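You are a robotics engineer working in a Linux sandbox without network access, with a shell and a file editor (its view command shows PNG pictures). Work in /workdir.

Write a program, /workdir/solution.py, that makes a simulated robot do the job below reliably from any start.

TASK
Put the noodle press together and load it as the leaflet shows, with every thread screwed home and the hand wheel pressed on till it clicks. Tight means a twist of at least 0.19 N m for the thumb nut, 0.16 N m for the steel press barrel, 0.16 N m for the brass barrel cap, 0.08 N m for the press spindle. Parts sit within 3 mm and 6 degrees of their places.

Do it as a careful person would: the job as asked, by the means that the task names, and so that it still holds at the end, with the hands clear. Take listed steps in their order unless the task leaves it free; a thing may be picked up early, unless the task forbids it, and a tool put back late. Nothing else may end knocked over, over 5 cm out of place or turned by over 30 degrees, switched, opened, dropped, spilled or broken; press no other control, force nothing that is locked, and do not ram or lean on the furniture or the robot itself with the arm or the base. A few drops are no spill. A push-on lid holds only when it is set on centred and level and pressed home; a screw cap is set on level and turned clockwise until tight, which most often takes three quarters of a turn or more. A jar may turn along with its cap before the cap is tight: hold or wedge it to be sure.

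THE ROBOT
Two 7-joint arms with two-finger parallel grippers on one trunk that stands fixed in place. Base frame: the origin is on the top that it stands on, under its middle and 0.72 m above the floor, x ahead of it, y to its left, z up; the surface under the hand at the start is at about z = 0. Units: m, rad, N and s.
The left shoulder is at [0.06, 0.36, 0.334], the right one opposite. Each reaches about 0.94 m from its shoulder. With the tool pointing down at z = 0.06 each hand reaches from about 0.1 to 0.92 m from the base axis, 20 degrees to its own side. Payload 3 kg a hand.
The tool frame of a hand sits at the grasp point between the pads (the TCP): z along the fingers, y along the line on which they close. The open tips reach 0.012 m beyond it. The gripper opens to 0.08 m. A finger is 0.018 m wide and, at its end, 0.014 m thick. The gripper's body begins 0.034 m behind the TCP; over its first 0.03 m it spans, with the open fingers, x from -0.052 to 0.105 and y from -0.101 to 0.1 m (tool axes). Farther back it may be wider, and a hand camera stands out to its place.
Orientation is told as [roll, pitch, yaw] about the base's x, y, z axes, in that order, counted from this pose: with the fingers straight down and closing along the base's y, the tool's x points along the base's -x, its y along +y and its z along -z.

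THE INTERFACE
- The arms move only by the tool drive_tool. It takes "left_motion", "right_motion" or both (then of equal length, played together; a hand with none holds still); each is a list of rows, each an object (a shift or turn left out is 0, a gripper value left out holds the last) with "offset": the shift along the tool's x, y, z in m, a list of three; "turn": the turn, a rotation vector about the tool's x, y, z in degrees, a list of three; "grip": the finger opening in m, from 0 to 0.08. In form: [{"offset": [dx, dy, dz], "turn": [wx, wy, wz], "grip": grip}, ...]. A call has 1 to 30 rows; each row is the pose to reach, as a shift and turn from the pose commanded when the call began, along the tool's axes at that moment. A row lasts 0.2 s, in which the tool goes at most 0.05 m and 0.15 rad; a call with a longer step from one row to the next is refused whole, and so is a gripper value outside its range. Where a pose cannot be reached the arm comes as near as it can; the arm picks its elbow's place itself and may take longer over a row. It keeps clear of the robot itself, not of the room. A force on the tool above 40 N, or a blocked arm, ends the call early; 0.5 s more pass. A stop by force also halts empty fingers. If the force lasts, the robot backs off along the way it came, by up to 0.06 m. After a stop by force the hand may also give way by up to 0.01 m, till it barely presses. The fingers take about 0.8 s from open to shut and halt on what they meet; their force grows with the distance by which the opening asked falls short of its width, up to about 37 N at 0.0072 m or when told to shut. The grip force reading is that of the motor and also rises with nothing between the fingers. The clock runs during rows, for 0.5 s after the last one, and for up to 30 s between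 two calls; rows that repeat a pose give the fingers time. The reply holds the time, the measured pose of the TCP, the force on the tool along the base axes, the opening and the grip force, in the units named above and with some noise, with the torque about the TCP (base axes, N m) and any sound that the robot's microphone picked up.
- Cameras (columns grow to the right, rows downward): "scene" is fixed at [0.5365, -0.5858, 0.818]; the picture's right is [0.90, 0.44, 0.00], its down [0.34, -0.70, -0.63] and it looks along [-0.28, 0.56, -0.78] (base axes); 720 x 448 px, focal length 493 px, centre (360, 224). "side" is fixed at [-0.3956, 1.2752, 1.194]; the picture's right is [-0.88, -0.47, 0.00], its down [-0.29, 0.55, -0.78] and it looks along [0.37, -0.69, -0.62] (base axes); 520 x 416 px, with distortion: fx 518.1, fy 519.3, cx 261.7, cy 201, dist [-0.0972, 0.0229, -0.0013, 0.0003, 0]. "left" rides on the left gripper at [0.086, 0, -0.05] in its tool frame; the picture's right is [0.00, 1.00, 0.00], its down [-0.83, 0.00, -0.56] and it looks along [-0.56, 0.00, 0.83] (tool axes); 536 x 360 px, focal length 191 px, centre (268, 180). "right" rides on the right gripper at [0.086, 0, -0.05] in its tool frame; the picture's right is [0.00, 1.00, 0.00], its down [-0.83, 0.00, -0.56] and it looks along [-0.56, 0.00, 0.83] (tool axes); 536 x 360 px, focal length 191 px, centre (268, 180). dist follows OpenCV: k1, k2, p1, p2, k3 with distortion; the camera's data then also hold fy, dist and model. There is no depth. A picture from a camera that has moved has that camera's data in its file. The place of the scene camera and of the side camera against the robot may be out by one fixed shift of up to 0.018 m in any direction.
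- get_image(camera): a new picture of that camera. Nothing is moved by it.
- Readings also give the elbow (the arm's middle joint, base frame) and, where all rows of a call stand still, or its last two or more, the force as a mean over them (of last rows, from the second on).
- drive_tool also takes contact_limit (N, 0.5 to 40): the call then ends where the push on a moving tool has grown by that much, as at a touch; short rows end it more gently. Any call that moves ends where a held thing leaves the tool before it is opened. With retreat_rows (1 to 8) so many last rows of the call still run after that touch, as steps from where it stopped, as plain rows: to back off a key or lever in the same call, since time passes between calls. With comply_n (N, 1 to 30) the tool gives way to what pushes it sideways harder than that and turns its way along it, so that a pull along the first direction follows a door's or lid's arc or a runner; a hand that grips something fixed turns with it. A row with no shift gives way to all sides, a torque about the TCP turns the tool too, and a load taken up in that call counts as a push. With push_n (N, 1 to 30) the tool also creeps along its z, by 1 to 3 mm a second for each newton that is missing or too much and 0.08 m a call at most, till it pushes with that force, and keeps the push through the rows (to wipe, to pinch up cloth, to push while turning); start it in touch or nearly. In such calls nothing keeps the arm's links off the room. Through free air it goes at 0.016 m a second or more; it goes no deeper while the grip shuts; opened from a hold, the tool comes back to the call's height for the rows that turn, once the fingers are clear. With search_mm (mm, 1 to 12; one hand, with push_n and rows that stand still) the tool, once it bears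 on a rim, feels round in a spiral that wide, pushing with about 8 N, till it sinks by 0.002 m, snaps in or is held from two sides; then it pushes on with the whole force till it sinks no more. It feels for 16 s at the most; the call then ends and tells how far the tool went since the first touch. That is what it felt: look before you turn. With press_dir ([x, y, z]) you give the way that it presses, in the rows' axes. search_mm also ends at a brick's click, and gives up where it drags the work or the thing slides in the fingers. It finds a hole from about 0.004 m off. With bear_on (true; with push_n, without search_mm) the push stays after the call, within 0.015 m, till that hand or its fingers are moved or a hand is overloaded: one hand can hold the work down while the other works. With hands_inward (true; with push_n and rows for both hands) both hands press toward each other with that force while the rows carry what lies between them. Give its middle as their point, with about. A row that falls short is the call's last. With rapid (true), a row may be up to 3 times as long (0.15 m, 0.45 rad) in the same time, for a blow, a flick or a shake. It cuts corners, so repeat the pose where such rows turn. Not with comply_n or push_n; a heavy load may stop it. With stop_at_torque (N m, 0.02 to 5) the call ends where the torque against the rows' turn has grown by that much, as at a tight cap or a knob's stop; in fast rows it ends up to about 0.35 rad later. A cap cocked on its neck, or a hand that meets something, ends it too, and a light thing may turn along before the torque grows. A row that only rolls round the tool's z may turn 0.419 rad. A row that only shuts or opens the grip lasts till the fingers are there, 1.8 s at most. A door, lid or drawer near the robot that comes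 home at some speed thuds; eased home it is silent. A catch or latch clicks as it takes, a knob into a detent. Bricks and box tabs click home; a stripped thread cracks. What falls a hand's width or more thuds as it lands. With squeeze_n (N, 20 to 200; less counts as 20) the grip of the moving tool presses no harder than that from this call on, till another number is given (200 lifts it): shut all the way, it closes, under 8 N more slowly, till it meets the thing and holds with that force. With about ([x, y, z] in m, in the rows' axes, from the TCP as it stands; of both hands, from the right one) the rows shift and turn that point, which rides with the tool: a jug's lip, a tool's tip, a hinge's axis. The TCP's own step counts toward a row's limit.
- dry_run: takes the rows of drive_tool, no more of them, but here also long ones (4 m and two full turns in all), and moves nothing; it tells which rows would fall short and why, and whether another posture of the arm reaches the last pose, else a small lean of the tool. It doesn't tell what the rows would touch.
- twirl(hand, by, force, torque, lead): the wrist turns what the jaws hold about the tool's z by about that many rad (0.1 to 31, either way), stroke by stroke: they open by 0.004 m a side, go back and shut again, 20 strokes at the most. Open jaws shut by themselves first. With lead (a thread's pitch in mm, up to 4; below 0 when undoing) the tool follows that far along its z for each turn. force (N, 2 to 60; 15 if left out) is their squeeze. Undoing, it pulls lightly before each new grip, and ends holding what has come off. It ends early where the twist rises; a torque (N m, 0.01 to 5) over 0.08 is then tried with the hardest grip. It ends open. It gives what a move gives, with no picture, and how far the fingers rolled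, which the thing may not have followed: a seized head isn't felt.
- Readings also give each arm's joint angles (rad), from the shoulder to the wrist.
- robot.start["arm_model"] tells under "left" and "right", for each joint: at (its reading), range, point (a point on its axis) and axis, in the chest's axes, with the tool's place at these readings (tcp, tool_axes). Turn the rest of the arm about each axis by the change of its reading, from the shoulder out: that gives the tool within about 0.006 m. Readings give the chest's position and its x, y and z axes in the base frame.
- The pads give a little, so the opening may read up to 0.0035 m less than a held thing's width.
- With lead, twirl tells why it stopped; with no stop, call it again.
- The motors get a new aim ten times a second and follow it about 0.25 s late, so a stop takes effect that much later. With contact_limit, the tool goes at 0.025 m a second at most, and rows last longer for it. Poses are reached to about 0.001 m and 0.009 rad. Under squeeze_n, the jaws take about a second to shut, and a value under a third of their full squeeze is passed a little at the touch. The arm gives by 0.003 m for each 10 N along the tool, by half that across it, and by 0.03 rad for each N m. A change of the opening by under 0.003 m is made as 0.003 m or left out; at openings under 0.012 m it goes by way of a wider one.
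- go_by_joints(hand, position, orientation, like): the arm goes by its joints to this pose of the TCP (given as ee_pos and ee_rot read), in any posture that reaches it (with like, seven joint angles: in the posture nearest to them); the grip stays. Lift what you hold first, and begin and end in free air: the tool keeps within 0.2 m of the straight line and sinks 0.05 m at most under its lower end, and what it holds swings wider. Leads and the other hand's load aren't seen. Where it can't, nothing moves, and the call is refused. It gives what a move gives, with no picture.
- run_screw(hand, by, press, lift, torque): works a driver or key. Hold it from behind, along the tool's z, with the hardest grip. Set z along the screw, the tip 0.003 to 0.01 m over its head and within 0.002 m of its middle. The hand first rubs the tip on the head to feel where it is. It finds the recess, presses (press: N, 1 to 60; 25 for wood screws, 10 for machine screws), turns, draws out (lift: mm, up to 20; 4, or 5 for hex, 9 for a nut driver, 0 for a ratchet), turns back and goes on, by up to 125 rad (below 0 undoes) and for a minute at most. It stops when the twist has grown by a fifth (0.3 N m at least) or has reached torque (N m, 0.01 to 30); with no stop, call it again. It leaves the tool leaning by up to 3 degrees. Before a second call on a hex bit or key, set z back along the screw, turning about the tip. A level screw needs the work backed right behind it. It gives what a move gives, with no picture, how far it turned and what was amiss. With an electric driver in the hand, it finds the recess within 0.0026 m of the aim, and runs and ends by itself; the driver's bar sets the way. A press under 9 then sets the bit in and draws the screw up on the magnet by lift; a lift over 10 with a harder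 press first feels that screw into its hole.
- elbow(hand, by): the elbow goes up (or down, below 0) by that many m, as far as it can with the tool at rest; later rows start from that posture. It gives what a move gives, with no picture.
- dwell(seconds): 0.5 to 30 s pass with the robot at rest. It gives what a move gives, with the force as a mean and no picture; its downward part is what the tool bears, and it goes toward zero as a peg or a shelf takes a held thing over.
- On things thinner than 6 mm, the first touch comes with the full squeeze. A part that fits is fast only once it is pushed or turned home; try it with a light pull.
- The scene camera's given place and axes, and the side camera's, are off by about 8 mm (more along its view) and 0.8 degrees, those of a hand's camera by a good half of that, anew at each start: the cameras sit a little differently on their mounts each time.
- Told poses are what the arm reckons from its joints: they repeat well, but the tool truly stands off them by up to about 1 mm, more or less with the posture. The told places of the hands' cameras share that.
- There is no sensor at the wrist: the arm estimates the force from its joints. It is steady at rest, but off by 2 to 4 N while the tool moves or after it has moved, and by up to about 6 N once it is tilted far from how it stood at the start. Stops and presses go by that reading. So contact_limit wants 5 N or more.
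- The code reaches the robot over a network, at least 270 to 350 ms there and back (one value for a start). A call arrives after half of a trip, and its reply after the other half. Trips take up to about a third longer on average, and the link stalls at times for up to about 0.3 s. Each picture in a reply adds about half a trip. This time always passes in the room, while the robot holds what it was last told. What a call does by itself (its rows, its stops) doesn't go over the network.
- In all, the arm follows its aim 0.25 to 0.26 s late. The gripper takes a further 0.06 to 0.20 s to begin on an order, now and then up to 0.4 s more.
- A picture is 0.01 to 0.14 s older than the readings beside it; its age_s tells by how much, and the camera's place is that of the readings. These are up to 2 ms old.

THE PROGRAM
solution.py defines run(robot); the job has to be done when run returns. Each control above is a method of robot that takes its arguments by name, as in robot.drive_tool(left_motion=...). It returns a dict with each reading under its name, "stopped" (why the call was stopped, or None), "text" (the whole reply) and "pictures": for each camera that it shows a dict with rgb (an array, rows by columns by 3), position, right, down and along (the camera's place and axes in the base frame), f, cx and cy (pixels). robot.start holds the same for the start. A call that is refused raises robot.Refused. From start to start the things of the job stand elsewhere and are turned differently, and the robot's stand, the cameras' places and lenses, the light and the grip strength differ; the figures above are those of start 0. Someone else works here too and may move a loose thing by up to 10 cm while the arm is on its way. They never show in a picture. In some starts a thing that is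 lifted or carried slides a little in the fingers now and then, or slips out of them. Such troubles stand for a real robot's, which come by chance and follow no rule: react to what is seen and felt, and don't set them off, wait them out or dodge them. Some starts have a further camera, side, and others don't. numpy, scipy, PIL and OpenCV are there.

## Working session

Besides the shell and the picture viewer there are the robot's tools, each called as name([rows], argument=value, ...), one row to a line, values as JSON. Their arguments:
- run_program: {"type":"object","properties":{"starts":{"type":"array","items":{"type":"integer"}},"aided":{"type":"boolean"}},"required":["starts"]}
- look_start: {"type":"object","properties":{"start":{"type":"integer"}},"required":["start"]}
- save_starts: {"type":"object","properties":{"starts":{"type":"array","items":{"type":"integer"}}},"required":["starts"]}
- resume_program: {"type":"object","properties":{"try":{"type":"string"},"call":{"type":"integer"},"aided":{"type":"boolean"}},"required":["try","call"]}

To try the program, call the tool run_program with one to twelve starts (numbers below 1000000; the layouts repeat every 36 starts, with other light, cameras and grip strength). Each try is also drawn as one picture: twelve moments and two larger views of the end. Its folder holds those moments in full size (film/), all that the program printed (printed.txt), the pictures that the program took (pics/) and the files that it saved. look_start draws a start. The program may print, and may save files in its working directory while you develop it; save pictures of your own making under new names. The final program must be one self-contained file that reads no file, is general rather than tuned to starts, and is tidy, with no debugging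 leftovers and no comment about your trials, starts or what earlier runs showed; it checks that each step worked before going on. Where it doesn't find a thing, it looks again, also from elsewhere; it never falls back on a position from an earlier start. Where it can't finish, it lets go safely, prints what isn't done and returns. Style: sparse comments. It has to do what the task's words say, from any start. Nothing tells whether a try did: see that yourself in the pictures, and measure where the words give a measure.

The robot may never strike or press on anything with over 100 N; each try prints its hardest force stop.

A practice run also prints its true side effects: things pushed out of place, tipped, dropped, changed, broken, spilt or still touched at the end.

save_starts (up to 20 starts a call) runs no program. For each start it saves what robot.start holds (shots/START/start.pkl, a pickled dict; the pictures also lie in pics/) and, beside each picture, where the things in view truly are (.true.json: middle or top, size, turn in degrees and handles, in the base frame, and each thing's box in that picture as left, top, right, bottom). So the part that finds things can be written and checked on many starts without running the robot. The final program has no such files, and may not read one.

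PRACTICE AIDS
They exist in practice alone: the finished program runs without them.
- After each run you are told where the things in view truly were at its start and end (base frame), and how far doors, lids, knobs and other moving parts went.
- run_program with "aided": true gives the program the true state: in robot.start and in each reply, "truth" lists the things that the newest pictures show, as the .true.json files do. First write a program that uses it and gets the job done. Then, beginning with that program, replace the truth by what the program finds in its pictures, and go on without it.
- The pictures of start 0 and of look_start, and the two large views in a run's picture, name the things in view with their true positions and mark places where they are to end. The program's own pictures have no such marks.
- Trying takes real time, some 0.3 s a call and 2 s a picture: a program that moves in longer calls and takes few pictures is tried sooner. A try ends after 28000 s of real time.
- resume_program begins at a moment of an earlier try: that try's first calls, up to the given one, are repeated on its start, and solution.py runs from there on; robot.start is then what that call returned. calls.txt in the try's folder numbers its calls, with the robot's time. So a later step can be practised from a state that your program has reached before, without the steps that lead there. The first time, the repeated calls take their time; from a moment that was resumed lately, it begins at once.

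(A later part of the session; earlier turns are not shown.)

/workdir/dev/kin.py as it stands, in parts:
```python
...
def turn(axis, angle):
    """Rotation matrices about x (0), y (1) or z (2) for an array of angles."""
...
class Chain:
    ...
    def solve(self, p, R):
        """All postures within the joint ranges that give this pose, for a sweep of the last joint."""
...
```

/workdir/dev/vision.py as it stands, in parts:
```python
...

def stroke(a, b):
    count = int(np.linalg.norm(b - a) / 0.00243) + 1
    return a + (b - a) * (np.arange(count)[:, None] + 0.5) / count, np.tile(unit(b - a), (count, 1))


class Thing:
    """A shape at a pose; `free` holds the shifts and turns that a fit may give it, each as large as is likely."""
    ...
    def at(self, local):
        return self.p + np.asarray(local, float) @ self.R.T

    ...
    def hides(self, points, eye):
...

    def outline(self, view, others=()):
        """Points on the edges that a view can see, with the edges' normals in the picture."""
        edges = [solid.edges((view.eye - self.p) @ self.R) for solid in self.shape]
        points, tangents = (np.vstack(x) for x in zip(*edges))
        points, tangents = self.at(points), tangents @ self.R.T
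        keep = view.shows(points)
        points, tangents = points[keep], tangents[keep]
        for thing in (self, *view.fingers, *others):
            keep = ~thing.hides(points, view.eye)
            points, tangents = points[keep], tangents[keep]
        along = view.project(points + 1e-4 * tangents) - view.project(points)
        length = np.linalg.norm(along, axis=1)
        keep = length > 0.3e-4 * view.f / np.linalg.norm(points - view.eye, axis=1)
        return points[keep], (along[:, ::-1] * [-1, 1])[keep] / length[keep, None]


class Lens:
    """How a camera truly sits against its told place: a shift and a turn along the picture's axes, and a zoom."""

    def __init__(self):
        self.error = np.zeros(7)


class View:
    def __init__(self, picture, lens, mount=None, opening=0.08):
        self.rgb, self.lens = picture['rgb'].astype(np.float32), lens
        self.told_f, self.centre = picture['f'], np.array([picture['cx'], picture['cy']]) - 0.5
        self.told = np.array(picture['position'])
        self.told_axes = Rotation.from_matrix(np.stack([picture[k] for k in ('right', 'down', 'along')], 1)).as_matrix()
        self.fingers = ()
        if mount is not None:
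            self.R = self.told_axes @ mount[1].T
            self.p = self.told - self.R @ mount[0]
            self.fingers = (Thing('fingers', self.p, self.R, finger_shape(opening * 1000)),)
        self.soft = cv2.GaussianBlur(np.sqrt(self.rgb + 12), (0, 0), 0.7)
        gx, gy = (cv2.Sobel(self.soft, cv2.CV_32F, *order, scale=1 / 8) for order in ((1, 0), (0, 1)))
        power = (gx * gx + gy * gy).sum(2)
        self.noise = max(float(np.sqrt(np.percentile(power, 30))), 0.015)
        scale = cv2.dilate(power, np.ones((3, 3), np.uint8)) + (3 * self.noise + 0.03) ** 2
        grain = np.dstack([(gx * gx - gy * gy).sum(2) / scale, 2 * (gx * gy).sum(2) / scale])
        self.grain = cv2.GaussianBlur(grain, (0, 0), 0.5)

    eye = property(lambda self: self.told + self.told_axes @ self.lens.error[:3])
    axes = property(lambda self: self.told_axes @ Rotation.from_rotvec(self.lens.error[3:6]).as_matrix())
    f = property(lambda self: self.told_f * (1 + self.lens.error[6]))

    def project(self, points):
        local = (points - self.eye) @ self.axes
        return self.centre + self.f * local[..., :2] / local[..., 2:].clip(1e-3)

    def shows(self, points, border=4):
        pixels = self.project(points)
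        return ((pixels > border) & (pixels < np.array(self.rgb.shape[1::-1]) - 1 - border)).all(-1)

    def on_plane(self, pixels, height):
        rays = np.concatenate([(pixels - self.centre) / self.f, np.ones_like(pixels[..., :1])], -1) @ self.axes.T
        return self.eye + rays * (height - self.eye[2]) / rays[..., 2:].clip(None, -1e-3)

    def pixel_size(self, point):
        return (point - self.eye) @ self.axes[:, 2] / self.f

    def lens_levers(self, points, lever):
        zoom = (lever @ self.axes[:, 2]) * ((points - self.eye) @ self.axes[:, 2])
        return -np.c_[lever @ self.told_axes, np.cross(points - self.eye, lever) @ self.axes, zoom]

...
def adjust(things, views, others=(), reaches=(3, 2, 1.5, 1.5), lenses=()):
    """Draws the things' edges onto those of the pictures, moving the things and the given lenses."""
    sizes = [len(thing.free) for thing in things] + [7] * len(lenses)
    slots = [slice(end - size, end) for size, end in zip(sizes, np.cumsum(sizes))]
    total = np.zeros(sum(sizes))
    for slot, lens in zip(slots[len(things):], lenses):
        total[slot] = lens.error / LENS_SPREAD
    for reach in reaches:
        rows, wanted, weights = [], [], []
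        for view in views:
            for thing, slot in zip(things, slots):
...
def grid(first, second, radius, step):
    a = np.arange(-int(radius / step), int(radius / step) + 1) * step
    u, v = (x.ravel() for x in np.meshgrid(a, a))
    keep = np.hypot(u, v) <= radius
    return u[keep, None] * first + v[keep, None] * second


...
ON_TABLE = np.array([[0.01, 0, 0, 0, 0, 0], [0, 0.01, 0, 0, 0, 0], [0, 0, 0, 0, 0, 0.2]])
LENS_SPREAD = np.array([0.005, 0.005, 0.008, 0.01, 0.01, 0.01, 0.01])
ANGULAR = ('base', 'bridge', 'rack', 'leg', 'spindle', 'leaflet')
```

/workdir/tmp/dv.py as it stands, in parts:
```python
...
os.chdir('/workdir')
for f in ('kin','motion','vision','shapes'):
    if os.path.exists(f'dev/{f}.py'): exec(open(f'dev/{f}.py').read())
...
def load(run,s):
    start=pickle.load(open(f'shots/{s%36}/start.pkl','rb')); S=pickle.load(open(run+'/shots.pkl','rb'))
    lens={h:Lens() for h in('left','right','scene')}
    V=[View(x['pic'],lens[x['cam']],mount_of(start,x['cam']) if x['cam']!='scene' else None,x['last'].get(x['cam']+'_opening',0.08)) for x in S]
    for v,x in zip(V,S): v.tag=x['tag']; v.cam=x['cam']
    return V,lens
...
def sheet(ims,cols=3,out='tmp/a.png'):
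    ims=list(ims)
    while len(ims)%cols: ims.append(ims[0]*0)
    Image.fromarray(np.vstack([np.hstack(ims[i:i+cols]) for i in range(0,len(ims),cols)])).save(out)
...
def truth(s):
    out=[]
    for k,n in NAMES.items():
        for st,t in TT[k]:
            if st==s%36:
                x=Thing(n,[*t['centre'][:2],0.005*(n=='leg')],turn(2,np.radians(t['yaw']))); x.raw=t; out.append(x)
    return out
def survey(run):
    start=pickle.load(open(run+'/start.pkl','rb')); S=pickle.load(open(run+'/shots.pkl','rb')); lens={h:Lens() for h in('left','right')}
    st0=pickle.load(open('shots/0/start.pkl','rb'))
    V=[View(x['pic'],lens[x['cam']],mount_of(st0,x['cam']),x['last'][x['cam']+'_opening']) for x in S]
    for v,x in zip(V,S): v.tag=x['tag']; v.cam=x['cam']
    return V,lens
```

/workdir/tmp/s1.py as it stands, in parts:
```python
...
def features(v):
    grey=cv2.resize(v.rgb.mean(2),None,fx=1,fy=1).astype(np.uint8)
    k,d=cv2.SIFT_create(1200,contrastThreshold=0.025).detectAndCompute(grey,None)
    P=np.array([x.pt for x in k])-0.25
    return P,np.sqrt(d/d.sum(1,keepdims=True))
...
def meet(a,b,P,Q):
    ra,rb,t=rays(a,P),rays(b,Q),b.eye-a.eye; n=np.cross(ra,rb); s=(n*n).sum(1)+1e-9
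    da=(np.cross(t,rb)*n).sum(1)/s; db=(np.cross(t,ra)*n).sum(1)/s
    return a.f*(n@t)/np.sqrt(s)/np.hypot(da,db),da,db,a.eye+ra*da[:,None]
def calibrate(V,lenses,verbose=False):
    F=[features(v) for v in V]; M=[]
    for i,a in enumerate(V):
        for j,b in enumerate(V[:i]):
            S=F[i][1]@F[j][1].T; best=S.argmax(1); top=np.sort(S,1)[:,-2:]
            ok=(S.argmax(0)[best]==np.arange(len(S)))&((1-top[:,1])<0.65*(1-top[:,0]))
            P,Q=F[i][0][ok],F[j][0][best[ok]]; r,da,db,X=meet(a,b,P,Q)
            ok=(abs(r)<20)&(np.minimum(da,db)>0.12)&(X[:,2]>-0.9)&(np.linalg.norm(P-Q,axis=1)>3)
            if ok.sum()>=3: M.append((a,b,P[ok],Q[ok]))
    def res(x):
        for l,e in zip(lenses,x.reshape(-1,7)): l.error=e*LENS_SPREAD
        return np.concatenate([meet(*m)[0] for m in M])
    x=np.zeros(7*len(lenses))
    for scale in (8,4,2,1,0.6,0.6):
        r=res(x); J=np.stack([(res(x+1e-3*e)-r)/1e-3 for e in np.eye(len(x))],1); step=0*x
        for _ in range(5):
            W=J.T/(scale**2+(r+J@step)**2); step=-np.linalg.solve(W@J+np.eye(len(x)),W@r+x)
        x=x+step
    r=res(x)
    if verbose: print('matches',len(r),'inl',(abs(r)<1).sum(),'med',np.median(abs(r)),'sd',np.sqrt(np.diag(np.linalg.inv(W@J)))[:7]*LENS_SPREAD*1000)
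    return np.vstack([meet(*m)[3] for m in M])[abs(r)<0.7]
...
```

```bash
cd /workdir; python3 - <<'EOF'
import pickle
for s in range(36,48):
    S=pickle.load(open(f'runs/012_start{s}/shots.pkl','rb'))
    print(s,[{k:v for k,v in S[i]['pic'].items() if k in('f','cx','cy','age_s','fy','dist')} for i in (0,8)],S[0]['pic']['rgb'].shape)
print(S[0]['pic'].keys(), S[0]['pic']['right'],S[0]['pic']['position'],S[0]['last']['left_ee_pos'])
EOF
cat > tmp/s2.py <<'EOF'
exec(open('/workdir/tmp/s1.py').read().split("if __name__")[0])
def rays(v,P):
    e=v.lens.extra; u=(P-v.centre-e[:2])/v.f*[1,1+e[3]*0.003]; u=u*(1+e[2]*0.003*(u*u).sum(1,keepdims=True))
    r=np.c_[u,np.ones(len(P))]@v.axes.T
    return r/np.linalg.norm(r,axis=1,keepdims=True)
allx=[]
for s in range(36,48):
    V,lens=survey(f'runs/012_start{s}'); L=list(lens.values())
    for l in L: l.extra=np.zeros(4)
    calibrate(V,L)
    F=[features(v) for v in V]; M=[]
    for i,a in enumerate(V):
        for j,b in enumerate(V[:i]):
            S=F[i][1]@F[j][1].T; best=S.argmax(1); top=np.sort(S,1)[:,-2:]
            ok=(S.argmax(0)[best]==np.arange(len(S)))&((1-top[:,1])<0.8*(1-top[:,0]))
            P,Q=F[i][0][ok],F[j][0][best[ok]]; r,da,db,X=meet(a,b,P,Q)
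            ok=(abs(r)<2)&(np.minimum(da,db)>0.12)&(X[:,2]>-0.9)&(np.linalg.norm(P-Q,axis=1)>3)
            if ok.sum()>=3: M.append((a,b,P[ok],Q[ok]))
    def res(x):
        for l,e in zip(L,x.reshape(-1,11)): l.error=e[:7]*LENS_SPREAD; l.extra=e[7:]
        return np.concatenate([meet(*m)[0] for m in M])
    x=np.concatenate([np.r_[l.error/LENS_SPREAD,0,0,0,0] for l in L])
    for scale in (0.6,0.4,0.4):
        r=res(x); J=np.stack([(res(x+1e-3*e)-r)/1e-3 for e in np.eye(len(x))],1); step=0*x
        for _ in range(5):
            W=J.T/(scale**2+(r+J@step)**2); step=-np.linalg.solve(W@J+np.eye(len(x))*.5,W@r+x*.5)
        x=x+step
    r=res(x); print(s,len(r),np.median(abs(r)),[np.r_[l.error[6]*1000,l.extra] for l in L]); allx+=[np.r_[l.error*1000,l.extra] for l in L]
print(np.mean(allx,0),np.std(allx,0))
EOF
python3 tmp/s2.py
```

```text
36 [{'f': 190.6, 'cx': 268.0, 'cy': 180.0, 'age_s': 0.094}, {'f': 190.6, 'cx': 268.0, 'cy': 180.0, 'age_s': 0.107}] (360, 536, 3)
37 [{'f': 190.6, 'cx': 268.0, 'cy': 180.0, 'age_s': 0.105}, {'f': 190.6, 'cx': 268.0, 'cy': 180.0, 'age_s': 0.115}] (360, 536, 3)
38 [{'f': 190.6, 'cx': 268.0, 'cy': 180.0, 'age_s': 0.085}, {'f': 190.6, 'cx': 268.0, 'cy': 180.0, 'age_s': 0.085}] (360, 536, 3)
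39 [{'f': 190.6, 'cx': 268.0, 'cy': 180.0, 'age_s': 0.102}, {'f': 190.6, 'cx': 268.0, 'cy': 180.0, 'age_s': 0.097}] (360, 536, 3)
40 [{'f': 190.6, 'cx': 268.0, 'cy': 180.0, 'age_s': 0.055}, {'f': 190.6, 'cx': 268.0, 'cy': 180.0, 'age_s': 0.032}] (360, 536, 3)
41 [{'f': 190.6, 'cx': 268.0, 'cy': 180.0, 'age_s': 0.103}, {'f': 190.6, 'cx': 268.0, 'cy': 180.0, 'age_s': 0.119}] (360, 536, 3)
42 [{'f': 190.6, 'cx': 268.0, 'cy': 180.0, 'age_s': 0.122}, {'f': 190.6, 'cx': 268.0, 'cy': 180.0, 'age_s': 0.1}] (360, 536, 3)
43 [{'f': 190.6, 'cx': 268.0, 'cy': 180.0, 'age_s': 0.026}, {'f': 190.6, 'cx': 268.0, 'cy': 180.0, 'age_s': 0.041}] (360, 536, 3)
44 [{'f': 190.6, 'cx': 268.0, 'cy': 180.0, 'age_s': 0.095}, {'f': 190.6, 'cx': 268.0, 'cy': 180.0, 'age_s': 0.086}] (360, 536, 3)
45 [{'f': 190.6, 'cx': 268.0, 'cy': 180.0, 'age_s': 0.042}, {'f': 190.6, 'cx': 268.0, 'cy': 180.0, 'age_s': 0.017}] (360, 536, 3)
46 [{'f': 190.6, 'cx': 268.0, 'cy': 180.0, 'age_s': 0.044}, {'f': 190.6, 'cx': 268.0, 'cy': 180.0, 'age_s': 0.038}] (360, 536, 3)
47 [{'f': 190.6, 'cx': 268.0, 'cy': 180.0, 'age_s': 0.041}, {'f': 190.6, 'cx': 268.0, 'cy': 180.0, 'age_s': 0.04}] (360, 536, 3)
dict_keys(['position', 'right', 'down', 'along', 'f', 'cx', 'cy', 'age_s', 'rgb']) [-0.7847  0.6198  0.003 ] [0.2494 0.5979 0.3223] [0.2827, 0.6426, 0.2396]
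36 779 0.23627086891603347 [array([ 0.61, -0.42,  0.47,  0.24,  0.19]), array([-10.97,   0.51,  -0.37,  -0.33,  -0.78])]
37 1028 0.24572494675513332 [array([ 0.37, -0.03,  0.03, -0.16, -0.11]), array([ 0.66,  1.02, -0.07, -0.07,  0.02])]
38 651 0.24337619427951956 [array([-4.32,  0.57, -0.22,  0.46,  1.07]), array([ 0.97,  0.75, -0.83,  0.65,  0.54])]
39 831 0.25258525591216846 [array([-2.41, -1.01,  0.57,  0.19,  0.2 ]), array([-13.37,   0.51,  -1.42,  -0.74,  -2.07])]
40 1295 0.2417505938919155 [array([-2.99, -0.02, -0.29,  0.21,  0.08]), array([-1.71,  0.35, -0.28, -0.15,  0.2 ])]
41 1069 0.3170813975252215 [array([ 6.91,  0.1 , -0.48,  0.04, -0.45]), array([-8.43, -0.1 ,  1.56,  0.48,  1.16])]
42 1383 0.2508576280329174 [array([-5.62, -0.22, -0.25, -0.03,  0.55]), array([-16.22,  -0.15,   0.12,   0.09,   0.52])]
43 982 0.21647392890779132 [array([-2.2 , -0.24,  0.06, -0.3 , -0.83]), array([-3.14,  0.13, -0.47, -0.09,  0.89])]
44 1300 0.2047290769658529 [array([ 5.73, -0.67,  0.56, -0.27, -0.6 ]), array([ 0.79,  0.36,  0.45,  0.06, -0.24])]
45 1139 0.2633127955444201 [array([-1.92,  0.56, -0.83, -0.5 , -0.15]), array([-10.73,   0.32,   0.83,   0.24,  -0.93])]
46 935 0.19321943243813655 [array([-5.49,  0.27,  0.14,  0.28,  0.19]), array([-6.9 , -0.35,  0.16, -0.  , -0.48])]
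47 1190 0.26583393110992554 [array([-4.18,  0.24, -1.09, -0.46,  0.23]), array([-1.96,  0.32, -1.18, -0.2 ,  0.02])]
[ 0.93 -0.01  1.42  0.29 -0.12 -0.32 -3.6   0.12 -0.12 -0.02 -0.03] [2.97 2.95 3.94 6.09 5.77 6.09 5.42 0.46 0.67 0.32 0.7 ]
```

```bash
cd /workdir; free -g | head -2; cat /sys/fs/cgroup/memory.max /sys/fs/cgroup/cpu.max 2>/dev/null; nproc
python3 - <<'EOF'
s=open('/workdir/dev/vision.py').read()
s=s.replace('''a shift and a turn along the picture's axes, and a zoom."""''','''a shift and a turn along the picture's axes."""''').replace("self.error = np.zeros(7)","self.error = np.zeros(6)")
s=s.replace("self.told_f, self.centre","self.f, self.centre").replace("    f = property(lambda self: self.told_f * (1 + self.lens.error[6]))\n","").replace("self.lens.error[3:6]","self.lens.error[3:]")
s=s.replace("        zoom = (lever @ self.axes[:, 2]) * ((points - self.eye) @ self.axes[:, 2])\n","").replace("@ self.axes, zoom]","@ self.axes]")
s=s.replace("[7] * len(lenses)","[6] * len(lenses)").replace("np.array([0.005, 0.005, 0.008, 0.01, 0.01, 0.01, 0.01])","np.array([0.004, 0.004, 0.005, 0.007, 0.007, 0.007])")
open('/workdir/dev/vision.py','w').write(s)
s=open('/workdir/tmp/s1.py').read()
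s=s.replace("x.reshape(-1,7)","x.reshape(-1,6)").replace("7*len(lenses)","6*len(lenses)").replace("[:7]*LENS","[:6]*LENS")
open('/workdir/tmp/s1.py','w').write(s)
EOF
python3 tmp/s1.py | grep -v matches
cat > tmp/s3.py <<'EOF'
exec(open('/workdir/tmp/dv.py').read())
cal=pickle.load(open('tmp/cal.pkl','rb')); ims=[]
for s in (36,41,42,45):
    X=cal[s][2]; im=np.full((400,1100,3),255,np.uint8)
    for x in X[X[:,2]>-0.01]:
        c=cv2.applyColorMap(np.uint8([[np.clip(x[2]/0.26,0,1)*255]]),cv2.COLORMAP_JET)[0,0][::-1]
        cv2.circle(im,(int((1.1-x[1])*500),int((0.78-x[0])*500)),2,tuple(map(int,c)),-1)
    cv2.rectangle(im,(0,0),(1099,399),(0,0,0)); ims.append(im)
sheet(ims,1)
EOF
python3 tmp/s3.py
```

```text
               total        used        free      shared  buff/cache   available
Mem:               3           0           3           0           0           3
2
36 1.2s score 0.46 -> 0.51 rms [1.04 0.76] [0.79 0.51]
     [ 2.56 -3.84  0.4   0.23 10.1  -8.8 ] -> [  3.09  -4.17   2.57  -0.06  10.21 -10.28]
     [ 0.37  2.93  1.2   7.26 10.25 -1.24] -> [ 1.28  1.07  1.75  3.1   8.58 -1.43]
37 1.2s score 0.43 -> 0.52 rms [0.82 1.06] [0.45 0.56]
     [ 6.   -0.6   5.87  3.74 -0.33  3.85] -> [ 5.93  0.71  3.01  4.11 -0.4   3.71]
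     [ 2.74 -0.52  2.1  10.29 -0.06 -4.7 ] -> [ 2.78  0.56 -0.92 10.68 -0.54 -4.48]
38 0.9s score 0.35 -> 0.52 rms [1.33 1.39] [0.71 0.66]
     [ 2.22  4.23 -0.85  4.7   1.68  7.36] -> [1.93 3.69 1.63 7.5  1.71 6.71]
     [-1.44  0.44  3.12 -9.04 -3.25  0.5 ] -> [-1.3  -0.72  7.88 -7.79 -4.04  1.01]
39 1.0s score 0.44 -> 0.48 rms [1.28 0.63] [1.14 0.4 ]
     [-3.17  2.27  2.81 -7.65  6.17 -6.49] -> [-2.93  2.36  4.84 -6.89  5.39 -6.16]
     [-2.13 -1.    5.82  1.1  -9.03  1.62] -> [ -1.32   0.12   5.65   4.45 -11.24   3.18]
40 1.5s score 0.50 -> 0.52 rms [0.61 0.77] [0.52 0.74]
     [-0.19  1.24 -2.84 -7.69  2.06 -6.55] -> [ 0.4   1.89 -2.39 -5.64  0.56 -4.98]
     [ 1.97 -0.65 -2.15 -7.91 -1.53 -3.81] -> [ 2.29 -1.27 -0.98 -8.3  -2.45 -2.73]
41 1.5s score 0.51 -> 0.52 rms [0.64 0.57] [0.48 0.6 ]
     [-0.99  1.65  3.13 -6.82 -0.51  6.75] -> [-1.39  2.47  2.02 -5.59 -0.45  9.02]
     [ 1.66 -1.19  2.01  4.07 -3.39 -1.54] -> [ 1.27 -1.63  1.82  2.99 -2.91 -2.3 ]
42 1.5s score 0.45 -> 0.50 rms [0.72 1.24] [0.5  1.24]
     [-2.05  7.33 -6.13  2.64 -0.72 -6.84] -> [-2.13  6.48 -4.06  2.82  0.   -7.99]
     [-5.48 -1.65 -3.1  -6.35  1.41 -7.38] -> [-4.45 -2.76 -1.41 -6.37 -0.78 -6.6 ]
43 1.3s score 0.49 -> 0.51 rms [1.06 0.79] [0.89 0.7 ]
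     [ 4.63 -2.25 -3.04 -2.33 -5.27  3.15] -> [ 4.31 -1.29 -4.47 -0.74 -3.85  3.31]
     [ 4.99 -5.03 -6.28 -2.81  5.96  6.61] -> [ 5.27 -4.73 -7.38 -2.91  5.59  5.46]
44 1.4s score 0.43 -> 0.53 rms [1.27 0.91] [0.87 0.73]
     [ 1.81 -1.18  4.57  7.37 -0.87  7.56] -> [ 2.73 -0.43  2.33  6.31 -2.98  8.22]
     [-1.45 -2.73 -3.88  4.73  3.51  5.07] -> [-1.67 -1.35 -7.07  5.66  4.02  4.83]
45 1.3s score 0.49 -> 0.50 rms [0.94 0.75] [0.72 0.88]
     [ 1.32  1.52  3.25 -1.81 -4.82 11.95] -> [ 1.35  1.69  3.44 -0.54 -4.89 10.45]
     [-0.23  0.67 -1.41 -2.85  4.92 -8.46] -> [-0.07  1.47 -2.3  -1.13  4.3  -6.65]
46 1.0s score 0.47 -> 0.51 rms [0.98 1.01] [0.7  0.65]
     [ 4.05 -4.37  0.42 -3.65 -2.25 -1.77] -> [ 4.07 -4.71  1.98 -3.15 -2.15 -2.51]
     [-2.13 -2.56  3.9  11.04  1.81 -6.08] -> [-1.96 -3.25  5.76 10.41  1.53 -5.47]
47 1.4s score 0.49 -> 0.51 rms [0.84 0.87] [0.96 0.62]
     [  4.89  -1.57  -5.64 -10.77  -1.44  -6.46] -> [ 4.34 -0.97 -7.68 -8.36  0.13 -7.12]
     [ -1.76   3.81   7.85  -1.62 -16.79   2.23] -> [ -1.9    3.7    7.2   -2.13 -16.83   3.18]
```

View /workdir/tmp/a.png

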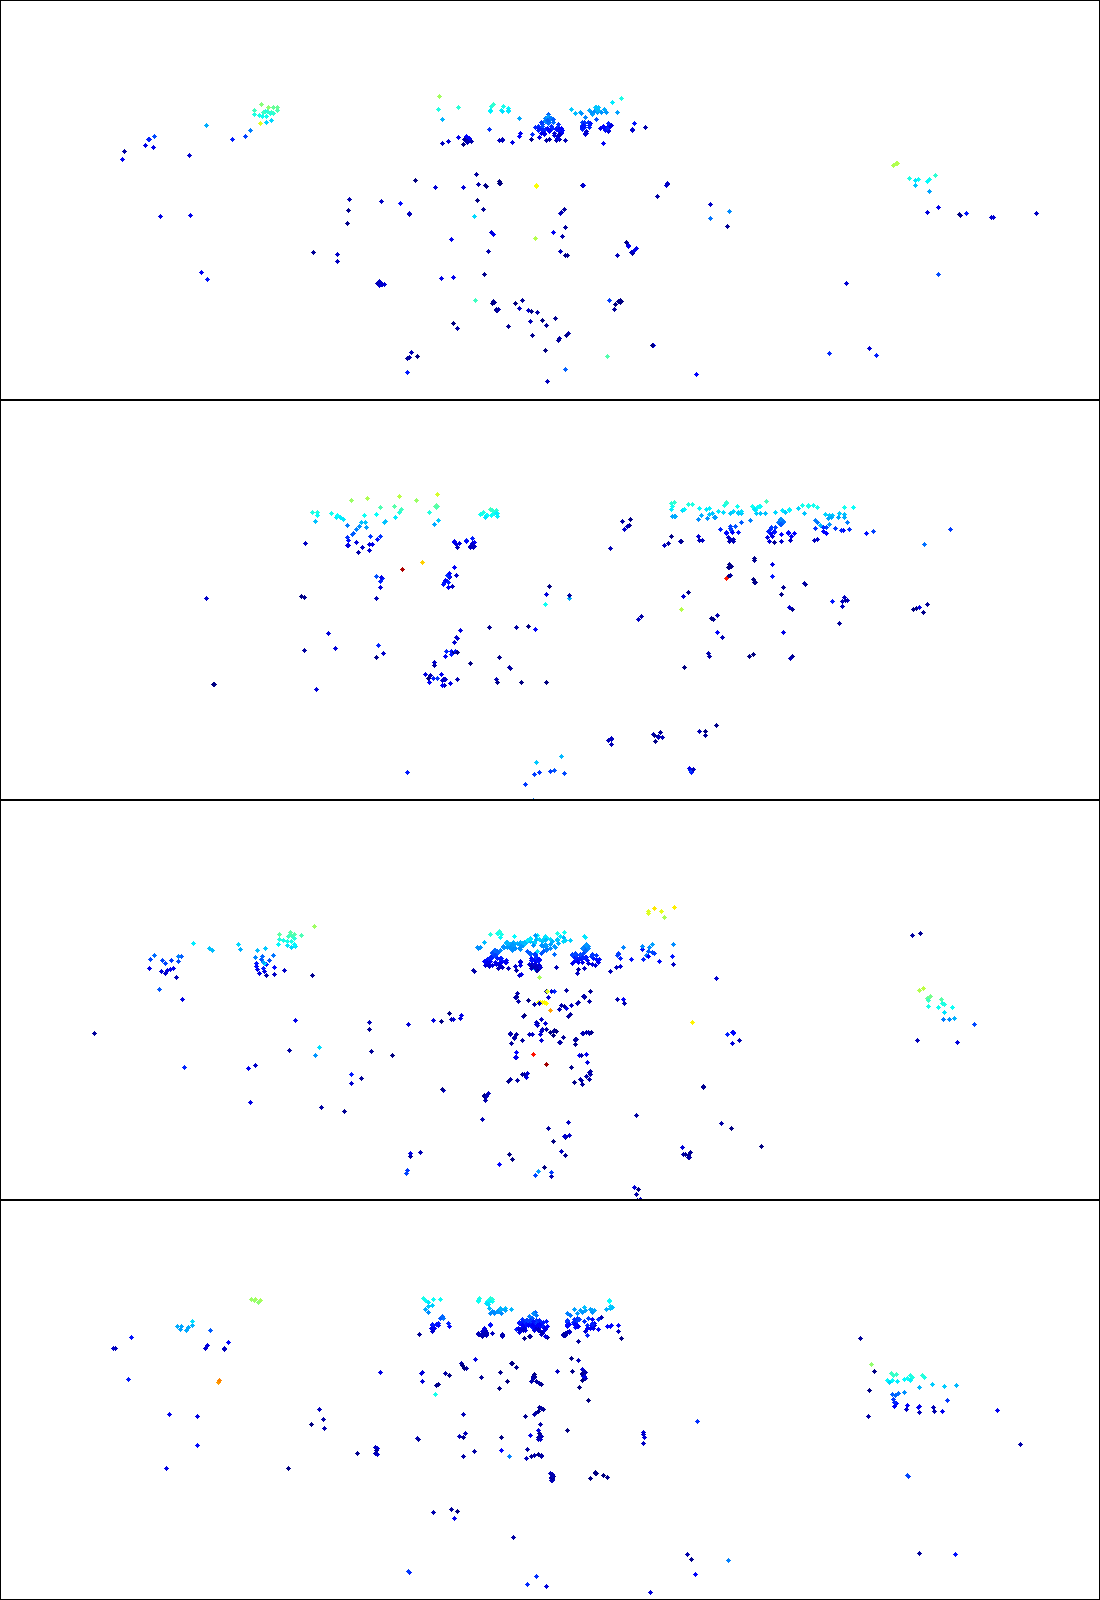

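```bash
cd /workdir; python3 - <<'EOF'
s=open('/workdir/dev/vision.py').read()
s=s.replace("self.rgb, self.lens = picture['rgb'].astype(np.float32), lens","self.rgb, self.lens = picture['rgb'], lens")
s=s.replace("np.sqrt(self.rgb + 12)","np.sqrt(self.rgb.astype(np.float32) + 12)")
s=s.replace('''def stroke(a, b):''','''class Ramp:
    """A sheet in mm that rises along x from its front edge."""

    def __init__(self, half, depth, top):
        self.low, self.high = np.array([0, -half, 0]) / 1000, np.array([depth, half, top]) / 1000
        corners = np.array([[0, -half, 0], [0, half, 0], [depth, half, top], [depth, -half, top]]) / 1000
        self.creases = [np.vstack(x) for x in zip(*map(stroke, corners, np.roll(corners, 1, 0)))]

    def inside(self, points):
        return points[..., 2] < points[..., 0] * self.high[2] / self.high[0] - 5e-4

    def edges(self, eye):
        return self.creases


def stroke(a, b):''')
open('/workdir/dev/vision.py','w').write(s)
s=open('/workdir/dev/shapes.py').read()
s=s.replace("    'rack':","    'leaflet': [Ramp(210, 218, 242)],\n    'rack':")
open('/workdir/dev/shapes.py','w').write(s)
EOF
cat > dev/find.py <<'EOF'


def features(view):
    spots, marks = cv2.SIFT_create(1200, contrastThreshold=0.025).detectAndCompute(view.rgb.mean(2).astype(np.uint8), None)
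    if len(spots) < 2:
        return np.zeros((2, 2)), np.zeros((2, 128))
    return np.array([spot.pt for spot in spots]) - 0.25, np.sqrt(marks / marks.sum(1, keepdims=True))


def meeting(a, b, here, there):
    """By how many pixels the rays of two views miss each other, and how far from the nearer camera that is."""
    first, second, base = a.rays(here), b.rays(there), b.eye - a.eye
    normal = np.cross(first, second)
    square = (normal ** 2).sum(1) + 1e-9
    depths = [(np.cross(base, ray) * normal).sum(1) / square for ray in (second, first)]
    return a.f * (normal @ base) / np.sqrt(square) / np.hypot(*depths), np.minimum(*depths)


def calibrate(views, lenses):
    """Finds how the cameras sit, from the spots that several views share."""
    pairs = []
    for (a, (here, first)), (b, (there, second)) in combinations([(view, features(view)) for view in views], 2):
        unlike = 1 - first @ second.T
        best, two = unlike.argmin(1), np.sort(unlike, 1)[:, :2]
        keep = (unlike.argmin(0)[best] == np.arange(len(best))) & (two[:, 0] < 0.65 * two[:, 1])
        here, there = here[keep], there[best[keep]]
        miss, depth = meeting(a, b, here, there)
        keep = (abs(miss) < 20) & (depth > 0.12) & (np.linalg.norm(here - there, axis=1) > 3)
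        pairs.append((a, b, here[keep], there[keep]))

    def misses(errors):
        for lens, error in zip(lenses, errors.reshape(-1, 6)):
            lens.error = error * LENS_SPREAD
        return np.concatenate([meeting(*pair)[0] for pair in pairs])

    errors = np.zeros(6 * len(lenses))
    for scale in (8, 4, 2, 1, 0.6, 0.6):
        miss, step = misses(errors), 0 * errors
        slope = np.stack([misses(errors + 1e-3 * e) - miss for e in np.eye(len(errors))], 1) / 1e-3
        for _ in range(5):
            weighted = slope.T / (scale ** 2 + (miss + slope @ step) ** 2)
            step = -np.linalg.solve(weighted @ slope + np.eye(len(errors)), weighted @ miss + errors)
        errors += step
    misses(errors)


class Chart:
    """What several views show of a part of the table, on a grid."""
    CELL, SLICE, BORDER = 0.002, 0.0037, 110

    def __init__(self, views, low, high):
        self.views, self.low = views, np.array(low[:2], float)
        self.shape = tuple(int(n) for n in (np.array(high[:2]) - self.low) / self.CELL)
        self.fields = {}

    def flat(self, view, image, z):
        """A view's image as it would lie on the level plane at some height."""
        plane = np.array([[0, self.CELL, self.low[0]], [self.CELL, 0, self.low[1]], [0, 0, z]]) - np.outer(view.eye, [0, 0, 1])
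        camera = np.array([[view.f, 0, view.centre[0]], [0, view.f, view.centre[1]], [0, 0, 1]])
        return cv2.warpPerspective(image, camera @ view.axes.T @ plane, self.shape[::-1], flags=cv2.INTER_LINEAR | cv2.WARP_INVERSE_MAP)

    def field(self, level):
        """The edges that the views agree on at one height, as doubled angles."""
        if level not in self.fields:
            total, weights = np.zeros(self.shape, np.complex64), np.full(self.shape, 0.3, np.float32)
            for view in self.views:
                z = level * self.SLICE
                soft, weight = self.flat(view, view.soft, z), self.flat(view, view.sharpness(z), z)
                gy, gx = (cv2.Sobel(soft, cv2.CV_32F, *order) for order in ((1, 0), (0, 1)))
                add = np.ones((1, 3))
                way = cv2.transform(gx * gx - gy * gy, add) + 2j * cv2.transform(gx * gy, add)
                total += way * (weight * self.flat(view, np.hypot(*view.grain.T).T.copy(), z) / (abs(way) + 1e-6))
                weights += weight
            self.fields[level] = np.pad(cv2.GaussianBlur((total / weights).view(np.float32).reshape(*self.shape, 2), (0, 0), 0.6),
                                        ((self.BORDER,) * 2,) * 2 + ((0, 0),))
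        return self.fields[level]

    def votes(self, thing, turns, stride):
        """How well a thing fits at each place of the grid, and at which of some turns."""
        points, tangents = [], []
        for a in np.arange(6) * np.pi / 3:
            p, t = thing.visible(thing.p + [0.2 * np.cos(a), 0.2 * np.sin(a), 0.3])
            keep = (abs(t[:, 2]) < 0.8) & (p[:, 2] < 0.07) & (p[:, 2] < 0.03 if thing.name == 'leaflet' else True)
            points.append(p[keep] - thing.p * [1, 1, 0]), tangents.append(t[keep])
        picked = np.random.default_rng(0).permutation(sum(map(len, points)))[:140]
        points, tangents = np.vstack(points)[picked], np.vstack(tangents)[picked]
        best = which = np.full(np.zeros(self.shape)[::stride, ::stride].shape, -1.0, np.float32)
        for angle in turns:
            cells = np.round(points @ turn(2, angle).T / [self.CELL, self.CELL, self.SLICE]).astype(int) + [self.BORDER, self.BORDER, 0]
            double = 2 * (np.arctan2(tangents[:, 1], tangents[:, 0]) + angle) + np.pi
            score = 0 * best
            for (i, j, level), c, s in zip(cells, np.cos(double).tolist(), np.sin(double).tolist()):
                patch = self.field(level)[i:i + self.shape[0]:stride, j:j + self.shape[1]:stride]
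                score += c * patch[..., 0] + s * patch[..., 1]
            which, best = np.where(score > best, angle, which), np.maximum(score, best)
        return best / len(points), which

    def candidates(self, thing, turns, count):
        stride = 2 if len(turns) > 1 else 1
        score, angle = self.votes(thing, turns, stride)
        peaks = np.argwhere((score == cv2.dilate(score, np.ones((16 // stride + 1,) * 2, np.uint8))) & (score > 0.06))
        for i, j in sorted(peaks, key=lambda peak: -score[tuple(peak)])[:count]:
            found = Thing(thing.name, np.r_[self.low + self.CELL * stride * np.array([i, j]), thing.p[2]], turn(2, angle[i, j]) @ thing.R)
            found.vote = score[i, j]
            yield found
EOF
python3 - <<'EOF'
s=open('/workdir/dev/vision.py').read()
old=s[s.index("    def outline(self"):s.index("        along = view.project(points + 1e-4")]
new='''    def visible(self, eye, others=(), framed=None):
        edges = [solid.edges((eye - self.p) @ self.R) for solid in self.shape]
        points, tangents = (np.vstack(x) for x in zip(*edges))
        points, tangents = self.at(points), tangents @ self.R.T
        keep = framed(points) if framed else np.ones(len(points), bool)
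        for thing in (self, *others):
            keep[keep] = ~thing.hides(points[keep], eye)
        return points[keep], tangents[keep]

    def outline(self, view, others=()):
        """Points on the edges that a view can see, with the edges' normals in the picture."""
        points, tangents = self.visible(view.eye, (*view.fingers, *others), view.shows)
'''
s=s.replace(old,new)
old=s[s.index("    def on_plane("):s.index("    def pixel_size")]
new='''    def rays(self, pixels):
        rays = np.concatenate([(pixels - self.centre) / self.f, np.ones_like(pixels[..., :1])], -1) @ self.axes.T
        return rays / np.linalg.norm(rays, axis=-1, keepdims=True)

    def sharpness(self, z):
        """For each pixel, how finely it shows a level plane; 0 on the fingers and at the picture's rim."""
        rows, columns = self.rgb.shape[:2]
        rays = self.rays(np.dstack(np.meshgrid(np.arange(3.5, columns, 8), np.arange(3.5, rows, 8))))
        fine = rays[..., 2].clip(None, 0) ** 4 * (0.3 / max(self.eye[2] - z, 0.1)) ** 2 / (rays @ self.axes[:, 2])
        fine = cv2.resize(fine.astype(np.float32), (columns, rows))
        for hand in self.fingers:
            for solid in hand.shape:
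                cv2.fillConvexPoly(fine, cv2.convexHull(self.project(hand.at(solid.creases[0])).astype(np.int32)), 0)
        return cv2.erode(fine, np.ones((7, 7), np.uint8), borderValue=0)

'''
s=s.replace(old,new)
open('/workdir/dev/vision.py','w').write(s)
s=open('/workdir/dev/kin.py').read()
s="from itertools import combinations\n\n"+s
open('/workdir/dev/kin.py','w').write(s)
s=open('/workdir/tmp/dv.py').read()
s=s.replace("('kin','motion','vision','shapes')","('kin','motion','vision','shapes','find')")
open('/workdir/tmp/dv.py','w').write(s)
EOF
cat > tmp/s4.py <<'EOF'
exec(open('/workdir/tmp/dv.py').read())
import time
s=int(sys.argv[1]); V,lens=survey(f'runs/012_start{s}'); calibrate(V,list(lens.values()))
t0=time.time(); C=Chart(V,(-0.08,-0.95),(0.7,0.95)); B=C.BORDER
ims=[np.clip(np.hypot(*C.field(l).T).T[B:-B,B:-B][::-1,::-1]*400,0,255).astype(np.uint8) for l in (0,2)]; print(time.time()-t0)
ims=[np.dstack([x]*3) for x in ims]
ims.append(cv2.resize(np.hstack([(v.rgb*(v.sharpness(0)>0)[...,None]).astype(np.uint8) for v in V[9:11]]),(ims[0].shape[1],ims[0].shape[0])))
sheet(ims,1)
T=truth(s)
for n in ('leaflet','base','rack','bridge','dish','nut','die','ring','barrel','dough','piston','cap','wheel','spindle'):
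    t0=time.time(); t=Thing(n,[0,0,0])
    turns={'leaflet':np.radians(np.arange(-10,10.1,1)),'base':np.arange(60)*np.pi/60,'rack':np.arange(60)*np.pi/60,'bridge':np.arange(48)*np.pi/48,'spindle':np.arange(36)*np.pi/18}.get(n,[0])
    if n=='spindle': t.R=turn(1,np.radians(80)); t.p=np.array([0,0,.0056])
    out=[]
    for c in C.candidates(t,turns,5):
        m=c.at([0,0,.03]) if n=='spindle' else c.p
        d=min([np.linalg.norm((x.p-m)[:2]) for x in T if x.name==n]+[9])
        out.append('%.2f(%d,%d)%s'%(c.vote,m[0]*1000,m[1]*1000,'*' if d<.008 else ''))
    print('%-8s %.1fs'%(n,time.time()-t0),*out)
EOF
python3 tmp/s4.py 41
```

```text
0.3575100898742676
leaflet  1.4s 0.33(476,270) 0.30(496,-441) 0.24(496,-530) 0.21(488,-313) 0.21(496,-578)
base     1.1s 0.27(316,-397) 0.18(284,486) 0.16(336,666) 0.15(416,454) 0.13(248,-257)
rack     0.9s 0.21(372,-225) 0.13(352,-181) 0.13(392,-273) 0.12(380,-249) 0.10(344,26)
bridge   0.8s 0.30(424,-441)* 0.15(416,542) 0.15(424,450) 0.15(159,-461) 0.14(356,-746)
dish     0.1s 0.39(240,-257)* 0.31(284,486) 0.30(330,662) 0.18(156,-459) 0.17(422,450)
nut      0.1s 0.40(102,-123)* 0.39(106,-215)* 0.19(209,602) 0.18(196,-645) 0.18(354,-744)
die      0.1s 0.52(294,-555)* 0.43(356,-748) 0.28(416,540) 0.26(204,-645) 0.25(416,-437)
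ring     0.1s 0.43(294,-555) 0.42(358,-750)* 0.29(202,-645) 0.25(104,-119) 0.25(428,-441)
barrel   0.2s 0.26(494,-762)* 0.15(420,-435) 0.15(420,446) 0.14(312,672) 0.13(286,-559)
dough    0.2s 0.28(97,-551)* 0.22(204,-641) 0.22(209,606) 0.22(350,-750) 0.21(209,670)
piston   0.1s 0.31(200,-643)* 0.25(106,-121) 0.24(356,-748) 0.23(108,-215) 0.22(296,-555)
cap      0.1s 0.35(158,-461)* 0.19(382,-586) 0.18(300,-555) 0.17(418,546) 0.17(418,448)
wheel    0.1s 0.37(158,-461) 0.37(382,-586)* 0.24(412,544) 0.23(424,448) 0.20(422,-437)
spindle  0.7s 0.13(230,196) 0.13(113,-555) 0.13(122,-552) 0.13(509,-151)* 0.12(106,-567)
```

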